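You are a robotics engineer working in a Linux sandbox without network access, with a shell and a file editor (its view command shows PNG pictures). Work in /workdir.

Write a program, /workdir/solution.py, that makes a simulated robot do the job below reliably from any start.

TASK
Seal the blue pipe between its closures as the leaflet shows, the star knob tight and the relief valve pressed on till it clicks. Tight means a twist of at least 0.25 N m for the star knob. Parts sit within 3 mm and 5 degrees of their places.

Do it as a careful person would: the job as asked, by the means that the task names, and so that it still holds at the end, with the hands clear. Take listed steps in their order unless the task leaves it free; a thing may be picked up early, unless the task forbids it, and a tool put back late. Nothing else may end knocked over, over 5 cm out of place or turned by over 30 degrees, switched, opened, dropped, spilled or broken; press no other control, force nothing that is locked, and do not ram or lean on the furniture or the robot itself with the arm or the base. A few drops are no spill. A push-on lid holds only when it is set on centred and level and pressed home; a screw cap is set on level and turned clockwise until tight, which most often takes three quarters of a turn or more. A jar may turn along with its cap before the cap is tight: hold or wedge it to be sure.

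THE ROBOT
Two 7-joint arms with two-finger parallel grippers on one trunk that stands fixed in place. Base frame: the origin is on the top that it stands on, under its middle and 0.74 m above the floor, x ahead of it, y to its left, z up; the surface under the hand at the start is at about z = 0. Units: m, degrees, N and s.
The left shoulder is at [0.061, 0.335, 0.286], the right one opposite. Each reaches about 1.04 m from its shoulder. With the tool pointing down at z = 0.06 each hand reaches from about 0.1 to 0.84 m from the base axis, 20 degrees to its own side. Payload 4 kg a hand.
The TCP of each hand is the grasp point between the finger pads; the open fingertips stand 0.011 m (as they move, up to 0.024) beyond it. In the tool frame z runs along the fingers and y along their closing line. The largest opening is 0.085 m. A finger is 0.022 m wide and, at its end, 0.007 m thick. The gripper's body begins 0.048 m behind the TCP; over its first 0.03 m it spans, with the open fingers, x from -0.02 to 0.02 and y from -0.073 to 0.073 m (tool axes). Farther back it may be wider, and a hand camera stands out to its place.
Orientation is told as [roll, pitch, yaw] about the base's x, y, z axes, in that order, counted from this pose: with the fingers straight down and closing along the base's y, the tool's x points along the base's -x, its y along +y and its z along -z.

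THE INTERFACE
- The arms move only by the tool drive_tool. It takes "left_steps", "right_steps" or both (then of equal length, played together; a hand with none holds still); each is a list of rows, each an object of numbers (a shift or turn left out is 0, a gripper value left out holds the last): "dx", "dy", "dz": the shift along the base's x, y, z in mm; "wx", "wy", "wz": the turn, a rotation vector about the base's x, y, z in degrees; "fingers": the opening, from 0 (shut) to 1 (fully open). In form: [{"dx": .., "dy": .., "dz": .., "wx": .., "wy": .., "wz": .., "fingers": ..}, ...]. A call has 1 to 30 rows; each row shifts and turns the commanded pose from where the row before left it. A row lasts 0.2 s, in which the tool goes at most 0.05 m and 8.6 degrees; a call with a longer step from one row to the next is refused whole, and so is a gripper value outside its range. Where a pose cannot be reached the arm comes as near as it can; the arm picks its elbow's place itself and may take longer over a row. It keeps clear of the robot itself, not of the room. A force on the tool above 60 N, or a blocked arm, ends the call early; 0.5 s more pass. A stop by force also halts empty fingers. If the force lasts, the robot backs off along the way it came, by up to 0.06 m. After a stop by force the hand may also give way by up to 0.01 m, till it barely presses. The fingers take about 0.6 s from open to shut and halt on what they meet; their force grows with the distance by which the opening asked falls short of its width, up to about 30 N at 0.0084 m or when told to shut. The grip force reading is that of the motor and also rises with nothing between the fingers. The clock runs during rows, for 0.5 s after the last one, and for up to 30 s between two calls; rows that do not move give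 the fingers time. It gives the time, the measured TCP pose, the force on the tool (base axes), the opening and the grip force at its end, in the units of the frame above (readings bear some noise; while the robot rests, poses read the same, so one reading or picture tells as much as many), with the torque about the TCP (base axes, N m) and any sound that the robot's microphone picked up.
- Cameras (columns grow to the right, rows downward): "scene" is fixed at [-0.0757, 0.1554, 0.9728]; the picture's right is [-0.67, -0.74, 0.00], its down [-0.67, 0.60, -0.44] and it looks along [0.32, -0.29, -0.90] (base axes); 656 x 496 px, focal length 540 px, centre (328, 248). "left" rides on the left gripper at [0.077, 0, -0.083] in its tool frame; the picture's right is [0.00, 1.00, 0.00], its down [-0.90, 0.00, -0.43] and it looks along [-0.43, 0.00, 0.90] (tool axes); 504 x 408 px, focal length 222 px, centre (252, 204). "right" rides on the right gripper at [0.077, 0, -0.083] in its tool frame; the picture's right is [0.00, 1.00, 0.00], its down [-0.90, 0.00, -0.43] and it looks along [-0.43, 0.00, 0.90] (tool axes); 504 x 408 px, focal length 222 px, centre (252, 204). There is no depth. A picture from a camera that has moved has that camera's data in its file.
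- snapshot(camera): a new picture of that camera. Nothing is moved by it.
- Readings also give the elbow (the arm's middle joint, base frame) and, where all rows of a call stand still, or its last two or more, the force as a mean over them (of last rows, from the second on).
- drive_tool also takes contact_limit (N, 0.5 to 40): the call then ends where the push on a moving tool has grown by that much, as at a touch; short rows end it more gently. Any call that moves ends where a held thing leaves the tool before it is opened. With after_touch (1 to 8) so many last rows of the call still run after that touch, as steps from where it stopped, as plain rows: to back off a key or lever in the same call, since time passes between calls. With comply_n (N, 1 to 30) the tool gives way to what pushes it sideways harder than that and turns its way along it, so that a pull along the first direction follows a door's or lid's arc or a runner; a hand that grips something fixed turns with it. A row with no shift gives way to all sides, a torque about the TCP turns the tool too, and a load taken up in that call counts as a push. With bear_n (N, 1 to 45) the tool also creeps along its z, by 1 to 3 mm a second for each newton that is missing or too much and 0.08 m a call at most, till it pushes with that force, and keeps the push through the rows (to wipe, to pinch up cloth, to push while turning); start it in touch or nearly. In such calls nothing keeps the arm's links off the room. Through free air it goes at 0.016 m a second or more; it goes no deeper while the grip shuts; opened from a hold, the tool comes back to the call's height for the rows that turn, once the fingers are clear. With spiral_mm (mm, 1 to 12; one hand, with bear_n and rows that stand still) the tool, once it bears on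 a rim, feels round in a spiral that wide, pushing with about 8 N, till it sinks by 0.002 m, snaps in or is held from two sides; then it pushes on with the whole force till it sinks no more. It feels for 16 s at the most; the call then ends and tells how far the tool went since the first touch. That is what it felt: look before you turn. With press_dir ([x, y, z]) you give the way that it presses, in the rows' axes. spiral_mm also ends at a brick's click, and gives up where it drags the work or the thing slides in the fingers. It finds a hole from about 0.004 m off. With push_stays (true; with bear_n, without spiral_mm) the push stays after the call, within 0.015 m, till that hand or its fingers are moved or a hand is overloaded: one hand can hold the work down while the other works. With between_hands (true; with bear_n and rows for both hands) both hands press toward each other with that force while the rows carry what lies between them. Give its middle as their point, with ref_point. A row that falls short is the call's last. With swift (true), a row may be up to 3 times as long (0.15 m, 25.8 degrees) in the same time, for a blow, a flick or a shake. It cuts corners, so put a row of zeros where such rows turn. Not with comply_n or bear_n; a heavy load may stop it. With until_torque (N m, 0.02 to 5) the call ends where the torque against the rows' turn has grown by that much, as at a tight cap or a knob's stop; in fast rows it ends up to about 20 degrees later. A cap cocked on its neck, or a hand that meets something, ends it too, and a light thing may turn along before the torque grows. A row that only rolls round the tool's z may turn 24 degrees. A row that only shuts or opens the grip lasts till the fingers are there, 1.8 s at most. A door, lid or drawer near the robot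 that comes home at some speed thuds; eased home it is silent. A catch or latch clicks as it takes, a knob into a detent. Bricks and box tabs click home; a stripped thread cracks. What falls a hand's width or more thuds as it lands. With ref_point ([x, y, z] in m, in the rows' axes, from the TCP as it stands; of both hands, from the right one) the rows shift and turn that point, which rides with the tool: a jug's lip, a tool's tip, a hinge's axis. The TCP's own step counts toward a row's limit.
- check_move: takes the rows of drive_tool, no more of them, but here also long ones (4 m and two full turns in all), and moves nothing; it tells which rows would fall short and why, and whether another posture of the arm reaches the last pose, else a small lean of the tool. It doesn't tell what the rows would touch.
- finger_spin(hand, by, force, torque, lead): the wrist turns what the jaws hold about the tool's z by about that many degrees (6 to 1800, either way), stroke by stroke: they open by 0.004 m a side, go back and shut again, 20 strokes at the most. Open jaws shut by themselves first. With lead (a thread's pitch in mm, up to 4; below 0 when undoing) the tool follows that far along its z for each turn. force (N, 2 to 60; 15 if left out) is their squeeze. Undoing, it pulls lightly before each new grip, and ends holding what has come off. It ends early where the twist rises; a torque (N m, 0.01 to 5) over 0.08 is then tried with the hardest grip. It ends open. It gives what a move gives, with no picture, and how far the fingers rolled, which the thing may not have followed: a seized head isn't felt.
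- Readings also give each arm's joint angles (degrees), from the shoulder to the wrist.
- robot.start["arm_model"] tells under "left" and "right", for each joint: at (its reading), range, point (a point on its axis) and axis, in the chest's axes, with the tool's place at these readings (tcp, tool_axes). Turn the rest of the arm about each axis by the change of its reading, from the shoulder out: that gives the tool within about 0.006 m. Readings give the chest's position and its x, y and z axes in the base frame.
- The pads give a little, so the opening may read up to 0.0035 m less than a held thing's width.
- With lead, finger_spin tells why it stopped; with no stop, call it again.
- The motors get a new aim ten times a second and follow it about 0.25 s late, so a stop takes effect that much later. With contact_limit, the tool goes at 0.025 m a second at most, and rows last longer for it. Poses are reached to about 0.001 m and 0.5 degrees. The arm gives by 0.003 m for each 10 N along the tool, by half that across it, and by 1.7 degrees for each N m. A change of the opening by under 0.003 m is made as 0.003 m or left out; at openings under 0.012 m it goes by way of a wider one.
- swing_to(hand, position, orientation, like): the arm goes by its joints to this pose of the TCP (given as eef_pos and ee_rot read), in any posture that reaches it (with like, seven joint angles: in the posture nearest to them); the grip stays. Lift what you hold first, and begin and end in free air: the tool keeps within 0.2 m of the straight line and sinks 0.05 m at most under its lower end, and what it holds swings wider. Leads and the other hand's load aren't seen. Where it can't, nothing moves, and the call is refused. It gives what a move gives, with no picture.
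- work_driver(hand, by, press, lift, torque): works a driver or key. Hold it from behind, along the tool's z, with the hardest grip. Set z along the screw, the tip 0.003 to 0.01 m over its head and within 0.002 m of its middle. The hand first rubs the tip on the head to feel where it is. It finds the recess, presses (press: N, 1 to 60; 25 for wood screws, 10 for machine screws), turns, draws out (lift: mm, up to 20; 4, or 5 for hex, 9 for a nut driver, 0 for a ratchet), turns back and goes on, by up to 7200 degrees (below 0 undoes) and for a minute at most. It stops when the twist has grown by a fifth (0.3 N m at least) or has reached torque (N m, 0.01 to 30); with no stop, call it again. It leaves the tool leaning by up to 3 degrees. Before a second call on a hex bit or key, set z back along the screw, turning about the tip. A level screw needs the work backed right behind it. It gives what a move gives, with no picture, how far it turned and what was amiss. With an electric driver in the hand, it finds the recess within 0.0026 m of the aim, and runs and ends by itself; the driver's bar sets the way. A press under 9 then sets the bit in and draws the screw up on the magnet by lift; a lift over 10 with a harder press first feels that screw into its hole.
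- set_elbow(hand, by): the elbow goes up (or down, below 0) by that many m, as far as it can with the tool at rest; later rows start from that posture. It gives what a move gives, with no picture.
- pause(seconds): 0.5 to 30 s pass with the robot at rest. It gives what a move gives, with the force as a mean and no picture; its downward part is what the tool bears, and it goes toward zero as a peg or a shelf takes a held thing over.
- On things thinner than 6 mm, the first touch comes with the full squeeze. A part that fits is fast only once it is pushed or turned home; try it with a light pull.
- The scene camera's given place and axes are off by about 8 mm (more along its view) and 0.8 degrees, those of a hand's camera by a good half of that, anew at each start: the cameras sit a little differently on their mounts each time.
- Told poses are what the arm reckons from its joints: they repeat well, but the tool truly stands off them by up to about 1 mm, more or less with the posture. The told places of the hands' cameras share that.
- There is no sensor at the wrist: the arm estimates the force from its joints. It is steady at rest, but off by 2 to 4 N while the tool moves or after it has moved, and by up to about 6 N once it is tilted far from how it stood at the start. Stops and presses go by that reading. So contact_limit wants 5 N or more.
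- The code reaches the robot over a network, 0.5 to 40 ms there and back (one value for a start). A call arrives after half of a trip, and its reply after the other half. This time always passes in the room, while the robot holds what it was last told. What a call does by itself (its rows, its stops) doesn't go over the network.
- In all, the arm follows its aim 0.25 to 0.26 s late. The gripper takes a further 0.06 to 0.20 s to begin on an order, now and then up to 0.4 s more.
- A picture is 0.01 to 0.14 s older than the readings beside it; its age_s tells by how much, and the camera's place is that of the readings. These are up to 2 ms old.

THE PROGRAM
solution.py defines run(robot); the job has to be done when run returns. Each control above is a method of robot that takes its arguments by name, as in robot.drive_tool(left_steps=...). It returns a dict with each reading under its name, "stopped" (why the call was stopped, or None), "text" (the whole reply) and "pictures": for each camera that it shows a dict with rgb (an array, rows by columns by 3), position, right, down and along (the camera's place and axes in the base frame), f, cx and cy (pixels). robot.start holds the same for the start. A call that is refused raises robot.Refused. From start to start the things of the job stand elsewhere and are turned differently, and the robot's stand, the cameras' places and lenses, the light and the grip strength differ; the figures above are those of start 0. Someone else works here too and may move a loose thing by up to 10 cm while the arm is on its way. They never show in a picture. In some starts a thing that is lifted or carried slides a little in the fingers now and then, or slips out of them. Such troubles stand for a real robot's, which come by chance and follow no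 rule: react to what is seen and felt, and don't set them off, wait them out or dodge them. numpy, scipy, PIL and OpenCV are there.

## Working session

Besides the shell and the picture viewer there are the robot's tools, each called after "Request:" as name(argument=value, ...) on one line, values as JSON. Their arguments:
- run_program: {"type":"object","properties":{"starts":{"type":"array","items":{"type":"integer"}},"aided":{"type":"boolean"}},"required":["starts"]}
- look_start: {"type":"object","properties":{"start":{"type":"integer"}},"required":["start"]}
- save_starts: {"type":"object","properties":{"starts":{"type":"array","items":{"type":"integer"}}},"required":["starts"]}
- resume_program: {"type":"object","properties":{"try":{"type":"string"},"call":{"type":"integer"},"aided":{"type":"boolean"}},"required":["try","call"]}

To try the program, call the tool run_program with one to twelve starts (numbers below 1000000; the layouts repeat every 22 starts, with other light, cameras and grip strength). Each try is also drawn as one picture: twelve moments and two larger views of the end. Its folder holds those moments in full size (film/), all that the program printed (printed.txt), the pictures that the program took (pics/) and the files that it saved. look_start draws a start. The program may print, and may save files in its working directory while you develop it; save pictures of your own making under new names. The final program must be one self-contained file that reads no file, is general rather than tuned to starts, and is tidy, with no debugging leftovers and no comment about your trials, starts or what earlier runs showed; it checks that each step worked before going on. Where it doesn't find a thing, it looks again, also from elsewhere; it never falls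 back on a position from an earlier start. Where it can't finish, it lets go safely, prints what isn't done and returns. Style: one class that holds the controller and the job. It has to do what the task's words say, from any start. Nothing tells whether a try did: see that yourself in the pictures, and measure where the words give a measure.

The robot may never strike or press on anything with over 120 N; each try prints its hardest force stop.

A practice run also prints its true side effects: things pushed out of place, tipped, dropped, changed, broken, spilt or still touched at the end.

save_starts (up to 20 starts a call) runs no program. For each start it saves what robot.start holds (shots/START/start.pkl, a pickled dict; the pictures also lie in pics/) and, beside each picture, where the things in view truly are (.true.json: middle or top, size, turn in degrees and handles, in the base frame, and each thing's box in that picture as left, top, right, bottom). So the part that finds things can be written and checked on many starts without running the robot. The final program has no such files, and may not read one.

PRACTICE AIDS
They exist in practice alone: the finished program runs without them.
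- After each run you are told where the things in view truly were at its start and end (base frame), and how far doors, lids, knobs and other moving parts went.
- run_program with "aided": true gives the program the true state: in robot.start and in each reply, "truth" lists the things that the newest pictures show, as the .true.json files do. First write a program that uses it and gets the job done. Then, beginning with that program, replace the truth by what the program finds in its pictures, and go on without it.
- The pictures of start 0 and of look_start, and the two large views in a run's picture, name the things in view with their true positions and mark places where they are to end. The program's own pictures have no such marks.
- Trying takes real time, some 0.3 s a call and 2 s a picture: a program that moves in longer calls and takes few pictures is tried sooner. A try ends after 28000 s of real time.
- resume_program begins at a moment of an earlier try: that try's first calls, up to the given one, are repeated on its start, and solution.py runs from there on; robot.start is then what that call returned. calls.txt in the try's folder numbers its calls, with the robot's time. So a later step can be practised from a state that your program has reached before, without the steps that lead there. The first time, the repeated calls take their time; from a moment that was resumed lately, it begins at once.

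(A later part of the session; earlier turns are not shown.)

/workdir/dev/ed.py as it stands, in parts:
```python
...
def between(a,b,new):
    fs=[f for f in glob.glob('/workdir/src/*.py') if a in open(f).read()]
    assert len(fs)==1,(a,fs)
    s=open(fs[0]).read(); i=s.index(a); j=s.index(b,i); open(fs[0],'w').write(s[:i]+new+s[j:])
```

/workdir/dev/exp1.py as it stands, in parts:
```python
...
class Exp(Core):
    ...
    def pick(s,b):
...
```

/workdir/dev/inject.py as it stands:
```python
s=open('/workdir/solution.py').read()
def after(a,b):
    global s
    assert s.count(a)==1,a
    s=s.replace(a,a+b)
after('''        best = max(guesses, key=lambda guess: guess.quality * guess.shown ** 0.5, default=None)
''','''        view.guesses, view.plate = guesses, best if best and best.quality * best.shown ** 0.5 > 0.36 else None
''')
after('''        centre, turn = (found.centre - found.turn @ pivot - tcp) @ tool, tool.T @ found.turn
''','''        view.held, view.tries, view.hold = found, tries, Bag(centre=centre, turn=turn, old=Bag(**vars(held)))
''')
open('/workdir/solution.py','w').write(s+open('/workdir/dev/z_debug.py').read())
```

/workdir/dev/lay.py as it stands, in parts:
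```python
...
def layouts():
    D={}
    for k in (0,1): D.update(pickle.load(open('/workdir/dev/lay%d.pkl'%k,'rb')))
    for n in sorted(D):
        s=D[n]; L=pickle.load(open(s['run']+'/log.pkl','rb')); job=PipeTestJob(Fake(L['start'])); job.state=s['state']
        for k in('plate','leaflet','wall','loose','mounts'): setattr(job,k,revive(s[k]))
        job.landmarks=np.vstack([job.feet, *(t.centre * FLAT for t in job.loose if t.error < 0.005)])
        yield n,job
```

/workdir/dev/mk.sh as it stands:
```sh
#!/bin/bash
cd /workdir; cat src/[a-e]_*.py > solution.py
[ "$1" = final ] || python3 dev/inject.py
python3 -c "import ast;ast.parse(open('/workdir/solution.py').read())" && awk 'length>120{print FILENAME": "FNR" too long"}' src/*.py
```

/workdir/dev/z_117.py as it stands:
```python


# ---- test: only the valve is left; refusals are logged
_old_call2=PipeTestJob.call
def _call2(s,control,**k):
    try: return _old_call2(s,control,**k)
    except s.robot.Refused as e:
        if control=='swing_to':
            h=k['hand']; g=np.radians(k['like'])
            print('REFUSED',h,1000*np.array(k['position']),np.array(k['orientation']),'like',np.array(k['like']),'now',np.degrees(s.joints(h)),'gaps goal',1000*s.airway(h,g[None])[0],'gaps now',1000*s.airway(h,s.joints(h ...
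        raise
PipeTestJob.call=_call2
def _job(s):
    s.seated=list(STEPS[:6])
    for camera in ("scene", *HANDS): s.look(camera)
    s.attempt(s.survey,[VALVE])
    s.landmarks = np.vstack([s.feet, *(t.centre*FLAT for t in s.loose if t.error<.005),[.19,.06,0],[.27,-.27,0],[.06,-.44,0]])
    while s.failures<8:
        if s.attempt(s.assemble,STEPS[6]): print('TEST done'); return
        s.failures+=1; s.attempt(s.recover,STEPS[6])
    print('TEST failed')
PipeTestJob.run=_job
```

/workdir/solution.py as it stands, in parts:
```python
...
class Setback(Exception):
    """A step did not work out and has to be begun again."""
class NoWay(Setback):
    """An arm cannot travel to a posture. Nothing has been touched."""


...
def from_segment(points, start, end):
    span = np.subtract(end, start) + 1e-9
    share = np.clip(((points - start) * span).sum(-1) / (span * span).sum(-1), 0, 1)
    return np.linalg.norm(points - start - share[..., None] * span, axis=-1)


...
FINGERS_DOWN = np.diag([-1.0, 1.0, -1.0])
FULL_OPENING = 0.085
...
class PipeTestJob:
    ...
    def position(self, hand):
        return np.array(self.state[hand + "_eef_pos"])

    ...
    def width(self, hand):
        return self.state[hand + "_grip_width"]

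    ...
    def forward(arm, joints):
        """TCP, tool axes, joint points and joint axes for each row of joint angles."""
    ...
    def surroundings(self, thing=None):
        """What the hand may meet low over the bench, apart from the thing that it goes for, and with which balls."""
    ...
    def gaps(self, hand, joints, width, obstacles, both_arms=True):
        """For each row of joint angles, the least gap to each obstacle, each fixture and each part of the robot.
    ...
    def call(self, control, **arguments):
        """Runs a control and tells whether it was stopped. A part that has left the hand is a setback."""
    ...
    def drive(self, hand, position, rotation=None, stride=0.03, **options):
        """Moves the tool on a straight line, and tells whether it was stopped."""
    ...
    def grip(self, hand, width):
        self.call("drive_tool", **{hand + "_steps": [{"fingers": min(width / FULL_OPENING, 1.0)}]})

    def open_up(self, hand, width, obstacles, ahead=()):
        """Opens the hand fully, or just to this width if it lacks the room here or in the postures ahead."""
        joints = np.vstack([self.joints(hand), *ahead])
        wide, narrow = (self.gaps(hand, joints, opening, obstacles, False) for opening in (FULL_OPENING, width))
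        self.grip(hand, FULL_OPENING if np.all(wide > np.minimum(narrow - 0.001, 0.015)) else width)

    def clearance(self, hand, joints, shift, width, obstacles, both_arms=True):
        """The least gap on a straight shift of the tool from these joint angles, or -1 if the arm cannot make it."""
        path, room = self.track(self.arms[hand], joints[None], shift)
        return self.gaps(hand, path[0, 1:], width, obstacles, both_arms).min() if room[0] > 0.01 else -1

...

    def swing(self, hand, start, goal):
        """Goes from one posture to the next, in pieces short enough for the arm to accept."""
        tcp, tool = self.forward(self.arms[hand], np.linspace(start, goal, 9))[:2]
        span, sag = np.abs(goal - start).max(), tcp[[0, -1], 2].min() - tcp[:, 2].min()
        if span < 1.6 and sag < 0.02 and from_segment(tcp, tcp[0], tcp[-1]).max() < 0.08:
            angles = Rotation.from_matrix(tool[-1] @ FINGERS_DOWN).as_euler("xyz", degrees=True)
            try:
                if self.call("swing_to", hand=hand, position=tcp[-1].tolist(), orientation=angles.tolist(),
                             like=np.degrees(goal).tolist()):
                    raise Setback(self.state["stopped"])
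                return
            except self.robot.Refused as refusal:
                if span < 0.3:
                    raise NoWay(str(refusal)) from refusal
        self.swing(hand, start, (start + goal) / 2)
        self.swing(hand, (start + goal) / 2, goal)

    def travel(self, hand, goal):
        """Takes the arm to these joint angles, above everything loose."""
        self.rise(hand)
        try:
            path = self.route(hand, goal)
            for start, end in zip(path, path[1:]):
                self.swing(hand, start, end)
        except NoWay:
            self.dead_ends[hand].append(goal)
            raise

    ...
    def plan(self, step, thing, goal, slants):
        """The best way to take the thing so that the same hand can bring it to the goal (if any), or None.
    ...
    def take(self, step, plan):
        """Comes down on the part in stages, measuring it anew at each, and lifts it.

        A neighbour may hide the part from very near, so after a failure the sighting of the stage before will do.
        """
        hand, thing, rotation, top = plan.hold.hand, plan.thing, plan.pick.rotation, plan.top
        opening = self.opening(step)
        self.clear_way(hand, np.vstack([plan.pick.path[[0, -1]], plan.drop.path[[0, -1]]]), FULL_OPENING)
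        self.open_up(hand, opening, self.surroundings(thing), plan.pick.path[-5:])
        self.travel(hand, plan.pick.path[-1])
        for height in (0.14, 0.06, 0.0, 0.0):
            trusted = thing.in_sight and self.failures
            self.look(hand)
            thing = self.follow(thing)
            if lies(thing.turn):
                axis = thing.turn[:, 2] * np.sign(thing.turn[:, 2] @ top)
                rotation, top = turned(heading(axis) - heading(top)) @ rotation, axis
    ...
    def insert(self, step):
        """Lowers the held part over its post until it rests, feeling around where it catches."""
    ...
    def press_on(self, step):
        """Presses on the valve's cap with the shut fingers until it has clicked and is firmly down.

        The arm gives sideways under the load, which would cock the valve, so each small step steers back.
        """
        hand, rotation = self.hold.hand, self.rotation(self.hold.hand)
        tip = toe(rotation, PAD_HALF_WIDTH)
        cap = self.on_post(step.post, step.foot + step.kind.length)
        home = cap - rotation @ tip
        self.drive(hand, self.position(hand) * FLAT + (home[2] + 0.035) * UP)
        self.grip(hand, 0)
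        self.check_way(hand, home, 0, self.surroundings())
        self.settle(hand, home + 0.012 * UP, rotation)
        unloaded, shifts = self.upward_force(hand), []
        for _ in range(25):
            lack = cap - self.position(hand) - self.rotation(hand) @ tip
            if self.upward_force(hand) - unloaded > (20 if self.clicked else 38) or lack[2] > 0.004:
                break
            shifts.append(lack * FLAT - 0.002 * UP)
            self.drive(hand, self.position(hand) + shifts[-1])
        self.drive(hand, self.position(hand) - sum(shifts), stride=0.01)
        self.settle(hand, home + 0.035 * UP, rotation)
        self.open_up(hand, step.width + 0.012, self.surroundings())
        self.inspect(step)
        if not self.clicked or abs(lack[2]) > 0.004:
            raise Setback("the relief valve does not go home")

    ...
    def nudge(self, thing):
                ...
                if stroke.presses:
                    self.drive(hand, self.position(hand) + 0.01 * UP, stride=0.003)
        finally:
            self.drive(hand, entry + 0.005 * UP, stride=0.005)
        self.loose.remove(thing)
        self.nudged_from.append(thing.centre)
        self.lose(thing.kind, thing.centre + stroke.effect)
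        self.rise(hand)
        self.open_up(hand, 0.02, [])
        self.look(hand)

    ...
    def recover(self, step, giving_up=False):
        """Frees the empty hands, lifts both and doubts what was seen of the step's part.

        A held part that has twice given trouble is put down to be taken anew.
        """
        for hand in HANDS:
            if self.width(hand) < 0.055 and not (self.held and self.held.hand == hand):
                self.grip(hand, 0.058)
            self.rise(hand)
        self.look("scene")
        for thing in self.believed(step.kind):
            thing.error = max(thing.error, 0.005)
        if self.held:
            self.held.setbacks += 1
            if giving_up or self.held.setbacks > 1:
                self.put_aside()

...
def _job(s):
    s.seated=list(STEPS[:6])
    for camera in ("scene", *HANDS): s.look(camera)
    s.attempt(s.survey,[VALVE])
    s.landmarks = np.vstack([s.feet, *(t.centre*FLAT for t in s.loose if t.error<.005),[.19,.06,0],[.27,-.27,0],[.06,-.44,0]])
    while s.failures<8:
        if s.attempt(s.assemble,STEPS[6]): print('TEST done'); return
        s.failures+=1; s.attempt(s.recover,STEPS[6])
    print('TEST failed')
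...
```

```bash
cd /workdir; grep -v "^         \|joints" runs/059_start117/debug.txt | cut -c1-330 | head -120
```

```text
   LOOK 1 scene 0.3s noplate [(0.24, 0.73)]
   LOOK 2 left 0.2s noplate []
   LOOK 3 right 0.3s plate q0.63 s0.96 u3.2 [ 158.  -197.6] yaw-90.5 e[ 0.   1.4 -0.5]
STEP relief valve 652.0
  PLAN relief valve [ 133.5 -412.1   11.2] right cost 5.00 pick 2.08 drop 0.97 tilt 52 slant 38 [-144.9   61.3  -27.6  137.1    4.9   33.9  147.4]
    654.1 r drive 1x{'fingers': 0.46}  -> [ 145.3 -432.6  260.6] [0.2, -35.0, 123.0] F [-0.1, -0.2, -1.6] w 39.7 0.1 
    659.4 r swing_to dev4 -> [  80.9 -471.8  272.3] [-37.0, 9.3, 164.0] F [-0.3, -1.5, -0.9] w 39.7 0.1 
    661.3 r swing_to dev4 -> [  61.9 -473.8  273.7] [-31.2, 26.2, 174.1] F [0.5, -1.6, 0.2] w 39.7 0.0 
REFUSED right [ 113.1 -425.3  260.6] [  -0.    52.  -147.2] like [-165.2   17.5  -49.9  129.8  -14.4   83.4  151.6] now [-121.2    9.6   -7.7  117.6  -10.7   91.1  118.1] gaps goal [ 34.3 280.9 451.5 346.5 318.  252.9 163.4 664.1   6.3  10.3 315.2] gaps now [ 36.2 323.8 478.  353.4 324.4 262.1 212.8 710.   50.   52.  309.2] othe
    662.9 r swing_to dev4 -> [  86.1 -447.6  260.9] [-23.1, 41.3, -171.9] F [-2.6, -2.6, 0.2] w 39.7 0.0 
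REFUSED right [ 113.1 -425.3  260.6] [  -0.    52.  -147.2] like [-165.2   17.5  -49.9  129.8  -14.4   83.4  151.6] now [-141.8   12.9  -27.2  123.8  -12.7   87.4  135.3] gaps goal [ 34.3 280.9 451.5 346.5 318.  252.9 163.4 664.1   6.3  10.3 315.2] gaps now [ 27.2 299.1 479.7 351.2 322.5 259.  197.2 684.8  25.9  29.  314.1] othe
    664.1 r swing_to dev4 -> [  98.8 -436.1  259.6] [-13.5, 48.0, -161.3] F [0.0, -2.0, 0.5] w 39.7 0.0 
REFUSED right [ 113.1 -425.3  260.6] [  -0.    52.  -147.2] like [-165.2   17.5  -49.9  129.8  -14.4   83.4  151.6] now [-152.5   14.8  -36.8  126.9  -13.8   85.6  144.5] gaps goal [ 34.3 280.9 451.5 346.5 318.  252.9 163.4 664.1   6.3  10.3 315.2] gaps now [ 29.  289.4 466.4 349.4 320.8 256.6 183.9 673.6  14.5  18.7 315.2] othe
Setback: it found no way there; nothing moved
    665.0 r drive 1x{'fingers': 0.68}  -> [  98.7 -436.1  259.5] [-13.5, 48.0, -161.3] F [0.0, -2.0, 0.5] w 58.3 0.1 
   LOOK 4 scene 0.2s noplate [(0.31, 0.1)]
STEP relief valve 665.0
REFUSED right [   6.4 -441.8  268.4] [  -0.    45.  -169.4] like [-150.7   10.5    0.1  121.9  -13.1   91.   166.4] now [-152.4   14.8  -36.7  126.9  -13.8   85.6  144.6] gaps goal [ 43.3 372.2 500.5 349.4 320.3 256.5 181.9 662.4  25.4  32.3 308.6] gaps now [ 29.6 286.  463.3 349.4 320.8 256.6 184.  666.6   7.5  11.3 315.2] othe
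REFUSED right [  53.5 -446.6  261.3] [  -7.2   47.2 -165.7] like [-151.5   12.7  -18.3  124.4  -13.4   88.3  155.5] now [-152.4   14.8  -36.7  126.9  -13.8   85.6  144.6] gaps goal [ 33.7 327.2 502.2 349.5 320.6 256.6 183.1 672.2  16.9  22.7 312.2] gaps now [ 29.6 286.  463.3 349.4 320.8 256.6 184.  666.6   7.5  11.3 315.2] othe
REFUSED right [  76.9 -443.1  259.7] [ -10.5   47.8 -163.6] like [-152.    13.7  -27.5  125.6  -13.6   87.   150. ] now [-152.4   14.8  -36.7  126.9  -13.8   85.6  144.6] gaps goal [ 31.  305.4 486.7 349.4 320.7 256.6 183.6 671.4  13.   16.6 313.9] gaps now [ 29.6 286.  463.3 349.4 320.8 256.6 184.  666.6   7.5  11.3 315.2] othe
REFUSED right [ 100.3 -461.7  293.4] [  -0.    30.  -129.4] like [-103.2   -2.9    0.2  120.2  -12.7   90.   157. ] now [-152.4   14.8  -36.7  126.9  -13.8   85.6  144.6] gaps goal [ 67.3 295.6 454.3 347.5 317.  254.5 168.1 697.4  39.8  43.8 278.9] gaps now [ 29.6 286.  463.3 349.4 320.8 256.6 184.  666.6   7.5  11.3 315.2] othe
REFUSED right [  95.8 -448.8  267.7] [  -8.3   39.  -146.1] like [-127.8    6.   -18.3  123.6  -13.2   87.8  150.8] now [-152.4   14.8  -36.7  126.9  -13.8   85.6  144.6] gaps goal [ 38.5 289.1 463.9 350.9 321.3 258.6 193.3 680.6  24.1  28.  301.1] gaps now [ 29.6 286.  463.3 349.4 320.8 256.6 184.  666.6   7.5  11.3 315.2] othe
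REFUSED right [  96.7 -441.7  261.2] [ -11.4   43.5 -153.9] like [-140.1   10.4  -27.5  125.2  -13.5   86.7  147.7] now [-152.4   14.8  -36.7  126.9  -13.8   85.6  144.6] gaps goal [ 31.4 287.1 464.4 350.8 321.8 258.5 193.1 672.8  15.8  19.3 309. ] gaps now [ 29.6 286.  463.3 349.4 320.8 256.6 184.  666.6   7.5  11.3 315.2] othe
   LOOK 5 scene 0.2s noplate [(0.25, 0.1)]
    668.4 l swing_to dev1 -> [108.9 -61.9 338.3] [0.0, 30.1, -11.0] F [1.2, 1.9, 1.8] w 58.3 0.1 
   LOOK 6 left 0.1s plate q0.62 s0.54 u4.0 [ 156.3 -197.1] yaw-90.1 e[-1.7  1.9 -0.5]
   LOOK 7 scene 0.2s noplate [(0.38, 0.07)]
    670.8 l swing_to dev1 -> [ 204.8 -166.9  288.3] [0.0, 30.2, 32.4] F [0.9, 0.6, 1.0] w 58.3 0.0 
   LOOK 8 left 0.1s plate q0.75 s0.88 u2.0 [ 152.3 -200.7] yaw-90.4 e[-5.7 -1.7 -0.5]
  PLAN relief valve [ 128.6 -416.3   11.2] right cost 6.09 pick 2.37 drop 1.38 tilt 52 slant 38 [-102.8   59.4   28.6  137.5  133.7  -56.3   33.9]
    673.3 l swing_to dev0 -> [384.2   5.3 371.5] [0.0, 0.2, 33.9] F [1.7, 0.4, 0.1] w 58.3 0.0 
    674.4 r drive 1x{'fingers': 0.46}  -> [  98.7 -436.1  259.5] [-13.5, 48.0, -161.3] F [0.0, -2.0, 0.5] w 39.7 0.1 
    676.5 r swing_to dev4 -> [  -3.9 -533.8  266.7] [-19.2, 37.7, 170.7] F [1.5, -0.8, -2.0] w 39.7 0.1 
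    678.2 r swing_to dev4 -> [-171.6 -592.4  271.1] [-15.2, 18.7, 146.3] F [1.0, -1.3, -1.0] w 39.7 0.1 
    681.0 r swing_to dev2 -> [-440.9 -651.   395.7] [27.7, -34.0, 142.6] F [0.9, -0.8, -3.0] w 39.7 0.0 
    683.8 r swing_to dev2 -> [-416.2 -802.1  677.8] [84.0, -60.5, 134.2] F [0.2, 0.2, -2.0] w 39.7 0.1 
    686.6 r swing_to dev1 -> [-229.2 -851.6  710.8] [56.0, -77.5, -160.3] F [0.1, 1.0, -1.8] w 39.7 0.2 
    689.3 r swing_to dev1 -> [-177.5 -707.2  540.2] [11.2, -41.5, -104.1] F [0.3, -0.5, -1.0] w 39.7 0.0 
    691.1 r swing_to dev8 -> [ -37.3 -606.7  321.7] [19.8, 4.7, -119.2] F [-1.2, -0.3, -1.2] w 39.7 0.0 
    692.9 r swing_to dev1 -> [ 109.  -428.9  261. ] [-0.1, 52.1, -147.5] F [-0.2, -1.6, -0.7] w 39.7 0.1 
   LOOK 9 right 0.1s plate q0.68 s0.58 u4.0 [ 157.9 -199.1] yaw-90.5 e[-0.1 -0.1 -0.5]
    694.4 r drive 4x{'dx': 1.08, 'dy': 0.66, 'dz': -23.86, 'wx': -0.03, 'wy': 0.01, 'wz': -0.16}  -> [ 112.3 -426.3  164.9] [-0.1, 51.9, -148.0] F [0.1, -0.8, 1.0] w 39.7 0.0 
   LOOK 10 right 0.1s plate q0.71 s0.62 u3.5 [ 158.5 -199. ] yaw-90.8 e[ 0.5 -0.  -0.5]
    695.6 r drive 3x{'dx': 0.36, 'dy': -0.07, 'dz': -26.45, 'wy': -0.04, 'wz': -0.06}  -> [ 113.9 -426.3   85.6] [0.4, 52.3, -147.9] F [-0.6, -0.4, 1.5] w 39.7 0.0 
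   LOOK 11 right 0.0s plate q0.68 s0.58 u4.0 [ 158.2 -198.4] yaw-90.8 e[ 0.2  0.6 -0.5]
    698.6 r drive 3x{'dx': -0.21, 'dy': -0.06, 'dz': -20.01, 'wx': 0.01, 'wy': 0.13, 'wz': 0.47} {'contact_limit': 12} -> [ 113.5 -426.7   25.7] [0.2, 51.7, -146.6] F [-1.6, -1.0, 1.6] w 39.7 0.2 
   LOOK 12 right 0.0s plate q0.62 s0.43 u6.5 [ 158.9 -197.6] yaw-90.7 e[ 0.9  1.4 -0.5]
    699.3 r drive 1x{'dx': 0.11, 'dy': 0.71, 'dz': -0.14, 'wx': 0.27, 'wy': -0.18, 'wz': 0.17}  -> [ 113.5 -426.9   25.8] [-0.1, 52.1, -146.9] F [0.0, -1.3, -0.4] w 39.7 0.0 
    700.0 r drive 1x{'dx': 0.11, 'dy': 0.91, 'dz': -0.24, 'wx': -0.11, 'wy': 0.05, 'wz': 0.24}  -> [ 113.2 -425.6   25.9] [-0.2, 52.1, -146.4] F [0.1, -1.3, -0.7] w 39.7 0.1 
    701.1 r drive 1x{'fingers': 0.0}  -> [ 113.2 -425.6   25.8] [-0.2, 52.1, -146.4] F [-0.8, -1.6, -0.9] w 21.9 37.9 
    704.0 r drive 12x{'dz': 19.61}  -> [ 112.8 -425.6  260.7] [-0.1, 51.7, -146.4] F [0.0, 1.0, -2.4] w 21.9 38.1 
   LOOK 13 right 0.1s plate q0.67 s0.60 u3.8 [ 157.9 -199.1] yaw-90.6 e[-0.1 -0.1 -0.5] | HELD q[0.5, 0.45, 0.46, 0.48, 0.55, 0.52, 0.55] s0.83 d[0.4 0.2 0.3] r[ 0.   0.1 -0. ] e[0.6 1.1 0. ] T89 now e[ 0.1  0.9 -0.1] T89
    705.8 r swing_to dev2 -> [ 136.9 -470.7  260.2] [7.0, 48.6, -151.8] F [0.4, 0.1, -0.4] w 21.9 37.9 
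    709.6 r swing_to dev2 -> [ 162.8 -716.4  380.2] [38.6, 60.8, 175.3] F [0.2, 1.5, -2.3] w 21.9 37.9 
REFUSED right [ 247.9 -772.2  348. ] [ 27.3  44.3 142.5] like [-33.7  -4.5  25.1 124.8  54.3  16.  -36.4] now [-71.8  -8.5  41.2 137.2  97.  -53.8 -36. ] gaps goal [115.4 212.5 285.7 351.6 322.  259.7 160.3 699.5 243.5 122.1 294.4] gaps now [153.1 264.5 374.7 345.3 315.2 239.7 132.9 658.5 178.5  85.7 280.4] other [ 44.9  20.1   
    712.0 r swing_to dev1 -> [ 189.6 -796.8  378.5] [38.6, 53.9, 161.8] F [0.3, 2.0, -2.1] w 21.9 38.5 
    714.5 r swing_to dev4 -> [ 248.2 -772.3  347.9] [27.4, 44.3, 142.5] F [-0.4, 1.3, -2.4] w 21.9 37.5 
    718.7 r swing_to dev15 -> [ 251.1 -402.9  300.4] [19.3, -8.5, 140.6] F [-1.7, -0.2, -1.9] w 21.9 37.9 
    720.2 r swing_to dev2 -> [ 213.3 -328.8  286.8] [15.4, -24.0, 156.8] F [-0.3, -1.1, -2.1] w 21.9 37.8 
    721.6 r swing_to dev3 -> [ 166.4 -258.6  279.7] [0.0, -38.2, 179.8] F [-1.3, -1.2, -2.0] w 21.9 38.0 
   LOOK 14 right 0.1s plate q0.72 s0.53 u3.0 [ 156.2 -198.6] yaw-91.0 e[-1.8  0.4 -0.5] | HELD q[0.45, 0.45, 0.45, 0.14, 0.55, 0.54, 0.39] s0.83 d[0.3 0.2 0.2] r[-0.   0.1  0. ] e[-0.2  0.2 -0. ] T1 now e[-0.3  0.5  0.3] T1
    729.4 r drive 30x{'dz': -6.06, 'wy': -0.01} {'contact_limit': 8} -> [ 166.3 -258.6   96.3] [-0.2, -37.6, 179.9] F [-1.2, -0.9, 0.5] w 21.9 37.4 
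      foot 51.7 (rest 33.5)
   LOOK 15 right 0.1s plate q0.60 s0.78 u2.0 [ 154.1 -199.9] yaw-90.7 e[-3.9 -0.9 -0.5] | HELD q[0.52, 0.45, 0.44, 0.2, 0.56, 0.56, 0.41] s0.83 d[0.3 0.3 0.2] r[-0.2  0.   0.1] e[-0.1  0.3 -0.6] T1 now e[-0.2  0.5 -0.3] T1
    730.2 r drive 1x{'dx': 1.78, 'dy': 0.68, 'dz': -0.1, 'wx': -0.16, 'wy': 0.4}  -> [ 168.7 -257.8   96.4] [0.4, -37.8, 179.5] F [-2.0, -0.9, -2.6] w 21.9 37.6 
    731.8 r drive 7x{'dx': -0.09, 'dy': -0.02, 'dz': -4.35, 'wx': 0.05, 'wy': 0.03} {'contact_limit': 10} -> [ 167.4 -257.9   82.8] [0.1, -38.2, 179.7] F [-0.7, 0.2, -2.8] w 21.6 38.0 ["stopped in row 5 (right hand): the force on the tool changed by as much as was asked; the commanded pose now lies on the row's line, as far alon
      foot 38.4 (rest 33.5)
    732.9 r drive 3x{'dz': 4.38}  -> [ 168.1 -258.1   96.2] [0.1, -38.2, 179.8] F [-1.0, -0.7, -4.3] w 21.6 38.0 
   LOOK 16 right 0.1s plate q0.67 s0.78 u2.1 [ 154.9 -199.4] yaw-90.8 e[-3.1 -0.4 -0.5] | HELD q[0.49, 0.49, 0.47, 0.19, 0.59, 0.59, 0.43] s0.82 d[0.3 0.  0.2] r[ 0.   0.1 -0. ] e[-1.6 -0.1 -0.6] T2 now e[-1.6 -0.1 -0.2] T2
    733.6 r drive 1x{'dx': 0.66, 'dy': 0.69, 'dz': 0.05, 'wx': 0.08, 'wy': -0.2}  -> [ 168.9 -257.3   96.1] [0.1, -38.2, 179.7] F [-2.0, -1.5, -3.6] w 21.6 37.5 
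    735.4 r drive 7x{'dx': -0.02, 'dy': -0.02, 'dz': -4.3, 'wx': 0.01, 'wy': -0.03} {'contact_limit': 10} -> [ 168.1 -257.4   79.5] [-0.4, -38.2, -179.9] F [-0.6, -0.5, -1.4] w 21.6 37.8 ["stopped in row 6 (right hand): the force on the tool changed by as much as was asked; the commanded pose now lies on the row's line, as far a
      foot 35.1 (rest 33.5)
    736.5 r drive 1x{'fingers': 0.39}  -> [ 168.5 -257.2   79.3] [-0.1, -37.7, 179.9] F [-0.4, -1.2, -2.8] w 33.2 0.1 
   LOOK 17 right 0.0s plate q0.57 s0.67 u2.6 [ 155.1 -199.1] yaw-90.8 e[-2.9 -0.1 -0.5]
    737.9 r drive 4x{'dz': 7.5}  -> [ 168.9 -257.7  109. ] [-0.1, -37.6, 179.9] F [-2.0, -0.2, -3.8] w 33.2 0.0 
   LOOK 18 right 0.0s plate q0.60 s0.72 u2.1 [ 155.9 -199. ] yaw-90.8 e[-2.1  0.  -0.5]
    739.2 r drive 4x{'dz': 7.5}  -> [ 168.6 -257.4  139.4] [-0.2, -37.6, 179.9] F [-0.9, -0.8, -3.8] w 33.2 0.1 
   LOOK 19 right 0.0s plate q0.57 s0.74 u1.9 [ 155.8 -198.9] yaw-90.8 e[-2.2  0.1 -0.5]
Setback: the relief valve is not on its post
    740.6 r drive 1x{'fingers': 0.68}  -> [ 168.6 -257.4  139.2] [-0.1, -37.7, 179.9] F [-0.9, -0.8, -3.9] w 58.3 0.0 
    742.3 r drive 6x{'dz': 19.46}  -> [ 168.5 -257.4  256.5] [-0.2, -37.5, 179.9] F [-1.2, -0.1, -3.3] w 58.3 0.1 
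   LOOK 20 scene 0.1s noplate [(0.31, 0.09)]
STEP relief valve 742.3
    744.0 r swing_to dev3 -> [ 238.5 -321.5  280.1] [-0.2, -14.8, -169.4] F [-2.4, 0.3, -2.1] w 58.3 0.0 
   LOOK 21 right 0.1s plate q0.72 s0.87 u2.4 [ 156.1 -199.1] yaw-90.8 e[-1.9 -0.1 -0.5]
   LOOK 22 scene 0.1s noplate [(0.25, 0.1)]
  PLAN relief valve [ 124.4 -261.2   31.2] none None
    747.7 r drive 1x{'fingers': 0.0}  -> [ 238.1 -321.2  279.8] [-0.1, -14.9, -169.4] F [-2.4, 0.3, -2.1] w 0.0 27.1 
    752.3 r swing_to dev8 -> [ 185.3 -312.6  276.5] [-33.2, 0.1, -101.0] F [0.2, -0.6, -2.9] w 0.0 27.3 
    756.8 r swing_to dev1 -> [ 149.1 -296.7  308. ] [0.1, 50.0, -29.3] F [-0.3, -1.6, -2.9] w 0.0 27.4 
   LOOK 23 right 0.1s plate q0.77 s0.26 u7.5 [ 157.7 -193. ] yaw-90.9 e[-0.3  6.  -0.5]
    758.4 r drive 5x{'dx': -0.06, 'dy': -0.03, 'dz': -26.96, 'wx': -0.01, 'wy': 0.01}  -> [ 148.1 -296.7  173. ] [0.0, 50.3, -29.3] F [-0.8, -0.2, -1.8] w 0.0 28.3 
   LOOK 24 right 0.1s plate q0.67 s0.47 u3.1 [ 157.9 -198. ] yaw-90.6 e[-0.1  1.  -0.5]
    763.0 r drive 4x{'dx': 0.18, 'dy': -0.04, 'dz': -24.96, 'wx': -0.04, 'wy': -0.07, 'wz': -0.02} {'contact_limit': 8} -> [ 148.5 -297.2   73.1] [0.0, 49.7, -29.3] F [0.5, 0.1, -1.6] w 0.0 27.4 
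    763.9 r drive 2x{'dx': -0.01, 'dy': 16.67, 'dz': 0.04, 'wx': 0.07, 'wy': 0.13, 'wz': -0.05}  -> [ 148.6 -263.2   73.7] [-0.1, 50.1, -29.4] F [-1.3, -1.7, -3.6] w 0.0 27.5 
    765.6 r drive 8x{'dx': -0.02, 'dy': -0.08, 'dz': -1.82} {'contact_limit': 5} -> [ 149.1 -263.8   65.2] [0.0, 50.1, -29.4] F [-1.7, -1.2, 0.3] w 0.0 27.4 ["stopped in row 6 (right hand): the force on the tool changed by as much as was asked; the commanded pose now lies on the row's line, as far along as the tool got"]
    766.3 r drive 1x{'dz': -2.0}  -> [ 149.1 -263.8   65.1] [0.0, 50.2, -29.4] F [-0.6, -0.9, 6.1] w 0.0 27.7 
    769.2 r drive 12x{'dx': 0.02, 'dy': -1.83} {'contact_limit': 10} -> [ 149.  -285.5   64.3] [0.0, 50.1, -29.4] F [0.2, -0.9, 2.0] w 0.0 27.0 
    770.5 r drive 4x{'dz': 2.5}  -> [ 149.1 -285.7   73.2] [0.0, 50.1, -29.4] F [-1.0, -0.1, -3.8] w 0.0 27.1 
    771.2 r drive 1x{'dx': -0.51, 'dy': 10.83, 'dz': -0.02, 'wx': -0.05, 'wy': -0.09}  -> [ 148.2 -274.6   73.1] [0.0, 50.1, -29.3] F [-0.3, -2.7, -1.6] w 0.0 27.7 
    772.9 r drive 7x{'dx': 0.06, 'dy': -0.04, 'dz': -1.99} {'contact_limit': 5} -> [ 149.  -275.3   65.6] [0.0, 50.1, -29.4] F [-2.1, -0.6, 0.2] w 0.0 27.7 ["stopped in row 6 (right hand): the force on the tool changed by as much as was asked; the commanded pose now lies on the row's line, as far along as the tool got"]
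    773.6 r drive 1x{'dz': -2.0}  -> [ 149.  -275.4   65.4] [0.0, 50.2, -29.4] F [-1.3, -0.7, 5.7] w 0.0 27.3 
    776.5 r drive 12x{'dx': 0.02, 'dy': -1.83} {'contact_limit': 10} -> [ 148.5 -296.5   63.8] [0.0, 50.1, -29.4] F [-3.2, 0.0, -1.1] w 0.0 28.0 
    777.8 r drive 4x{'dz': 2.5}  -> [ 149.3 -296.3   72.9] [0.0, 50.0, -29.4] F [-0.8, -1.3, -4.3] w 0.0 27.8 
    778.7 r drive 2x{'dx': -0.24, 'dy': -0.28, 'dz': 2.64}  -> [ 149.  -297.2   78.5] [0.1, 50.0, -29.3] F [-1.4, -0.3, -3.7] w 0.0 27.3 
    781.0 r drive 9x{'dz': 19.92}  -> [ 148.6 -296.7  257.2] [0.1, 49.9, -29.4] F [-1.5, -0.9, -3.3] w 0.0 27.6 
    782.1 r drive 1x{'fingers': 0.24}  -> [ 148.6 -296.7  257.1] [0.1, 49.9, -29.4] F [-1.6, -1.0, -3.0] w 20.0 0.0 
   LOOK 25 right 0.1s plate q0.74 s0.53 u3.3 [ 157.6 -198.6] yaw-90.8 e[-0.4  0.4 -0.5]
    783.9 r swing_to dev0 -> [ 258.3 -371.   268.2] [0.3, 45.3, -31.4] F [-1.7, 0.4, -2.0] w 20.0 0.1 
   LOOK 26 right 0.1s plate q0.74 s0.85 u2.5 [ 156.6 -198.6] yaw-90.7 e[-1.4  0.4 -0.5]
  PLAN relief valve [ 143.4 -308.5   11.2] none None
    787.9 r swing_to dev3 -> [ 217.9 -600.5  369.5] [-0.1, 0.1, -90.1] F [-0.3, 1.9, -2.3] w 20.0 0.0 
    789.2 l drive 1x{'fingers': 0.0}  -> [383.9   4.9 371.4] [0.0, 0.2, 33.8] F [1.5, 0.2, 0.1] w 0.0 26.7 
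    792.3 l swing_to dev1 -> [ 493.  -240.3  438.6] [-39.5, -34.1, 27.1] F [-0.4, 1.7, 0.5] w 0.0 26.7 
    796.1 l swing_to dev1 -> [ 475.7 -457.1  621.5] [-105.9, -78.9, 36.8] F [1.0, 1.1, 0.5] w 0.0 26.9 
    800.1 l swing_to dev1 -> [ 279.1 -431.5  405.8] [28.6, -54.8, -155.9] F [-0.8, 1.2, 3.2] w 0.0 27.1 
    802.0 l swing_to dev1 -> [ 157.9 -336.4  290.9] [0.3, -35.1, -159.8] F [0.1, 1.3, 1.5] w 0.0 26.6 
   LOOK 27 left 0.1s noplate [(0.16, 0.14)]
    803.6 l drive 5x{'dx': -0.03, 'dz': -26.97, 'wx': 0.05, 'wz': -0.05}  -> [ 157.5 -336.6  156.2] [-0.2, -35.0, -159.8] F [0.8, 2.2, 1.1] w 0.0 27.3 
   LOOK 28 left 0.1s noplate [(0.6, 0.22)]
```

View /workdir/runs/059_start117/film.png

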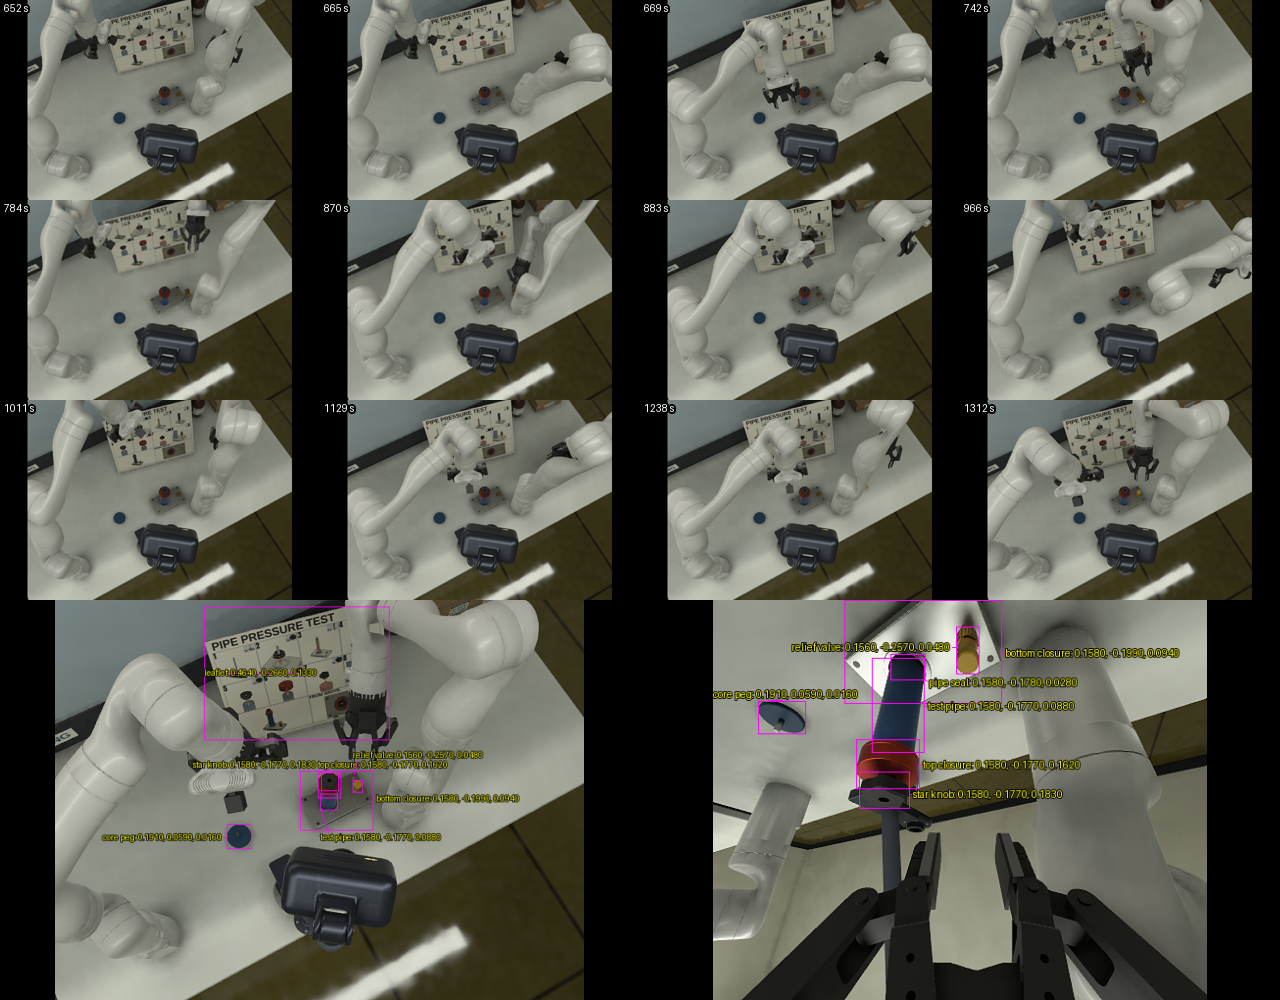

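```bash
cd /workdir; python3 - <<'EOF'
import sys
sys.path.insert(0,'/workdir/dev'); from ed import *
between('''    def open_up(self''','''    def clearance(self''','''    def open_up(self, hand, least, most=FULL_OPENING, obstacles=(), ahead=()):
        """Opens the hand to the greater width if it has the room, here and in the postures ahead, else the lesser."""
        joints = np.vstack([self.joints(hand), *ahead])
        narrow, wide = (self.gaps(hand, joints, width, obstacles, False) for width in (least, most))
        self.grip(hand, most if np.all(wide > np.minimum(narrow - 0.001, 0.015)) else least)

''')
sub('''self.open_up(hand, opening, self.surroundings(thing), plan.pick.path[-5:])''','''self.open_up(hand, opening, obstacles=self.surroundings(thing), ahead=plan.pick.path[-5:])''')
sub('''self.open_up(hand, step.width + 0.012, self.surroundings())''','''self.open_up(hand, step.width + 0.012, obstacles=self.surroundings())''')
sub('''self.open_up(hand, 0.02, [])''','''self.open_up(hand, 0)''')
sub('''                self.grip(hand, 0.058)
''','''                self.open_up(hand, self.width(hand) + 0.004, 0.058)
''')
between('''    def swing(self''','''    def travel(self''','''    def swing(self, hand, start, goal):
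        """Goes from one posture to the next, in pieces short enough for the arm to accept.

        Close by the robot itself, where the arm refuses even a short swing, the tool feels its way along a line.
        """
        tcp, tool = self.forward(self.arms[hand], np.linspace(start, goal, 9))[:2]
        span, sag = np.abs(goal - start).max(), tcp[[0, -1], 2].min() - tcp[:, 2].min()
        if span < 1.6 and sag < 0.02 and from_segment(tcp, tcp[0], tcp[-1]).max() < 0.08:
            angles = Rotation.from_matrix(tool[-1] @ FINGERS_DOWN).as_euler("xyz", degrees=True)
            with suppress(self.robot.Refused):
                if self.call("swing_to", hand=hand, position=tcp[-1].tolist(), orientation=angles.tolist(),
                             like=np.degrees(goal).tolist()):
                    raise Setback(self.state["stopped"])
                return
            if span < 0.3:
                self.drive(hand, tcp[-1], tool[-1], stride=0.01, contact_limit=10)
                if np.linalg.norm(self.position(hand) - tcp[-1]) > 0.01:
                    raise NoWay("the %s arm does not get past the robot itself" % hand)
                return
        self.swing(hand, start, (start + goal) / 2)
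        self.swing(hand, (start + goal) / 2, goal)

''')
sub('''"""An arm cannot travel to a posture. Nothing has been touched."""''','''"""An arm cannot travel to a posture."""''')
EOF
dev/mk.sh; sed -i 's/    for camera in ("scene", \*HANDS): s.look(camera)/    for h in HANDS: s.grip(h,.085) if h=="left" else 0\n    for camera in ("scene", *HANDS): s.look(camera)\n    for t in ([.2,-.1,0],[.2,-.4,0],[.15,-.3,0]): s.look_at(np.array(t),.4)/' dev/z_117.py; cat dev/z_117.py >> solution.py
```

```text
(no output)
```

Request:
resume_program(try="055_start117", call=263, aided=true)

```text
start 117: the program ran to its end; ended at 791 s after 103 calls; force stops 0; side effects: none; picture: runs/060_start117/film.png
truly, at the start (base frame, m): bottom closure middle [0.157, -0.199, 0.094], turned -91.0 degrees; filler core middle [0.191, 0.059, 0.065], turned -129.0 degrees; test pipe middle [0.174, -0.045, 0.06], turned 45.0 degrees; pipe seal middle [0.008, -0.227, 0.008], turned -100.0 degrees; top closure middle [0.059, -0.438, 0.01], turned -87.0 degrees; star knob middle [0.269, -0.273, 0.012], turned -147.0 degrees; relief valve middle [0.198, -0.394, 0.011], turned -70.0 degrees; reagent bottle middle [0.54, -0.59, 0.078], turned -105.0 degrees; leaflet middle [0.464, -0.266, 0.133], turned -102.0 degrees; retain box middle [0.54, -0.77, 0.038], turned -93.0 degrees
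truly, at the end (base frame, m): bottom closure middle [0.158, -0.199, 0.094], turned -91.0 degrees; pipe seal middle [0.158, -0.178, 0.028], turned 103.0 degrees; test pipe middle [0.158, -0.177, 0.088], turned 30.0 degrees; top closure middle [0.158, -0.177, 0.162], turned 18.0 degrees; star knob middle [0.158, -0.177, 0.183], turned 175.0 degrees; relief valve middle [0.157, -0.257, 0.048], turned 15.0 degrees; leaflet middle [0.464, -0.266, 0.133], turned -102.0 degrees; core peg middle [0.191, 0.059, 0.016], turned -129.0 degrees
Setback: something is in the way of the right hand
Setback: something is in the way of the right hand
Setback: something is in the way of the right hand
TEST done
```

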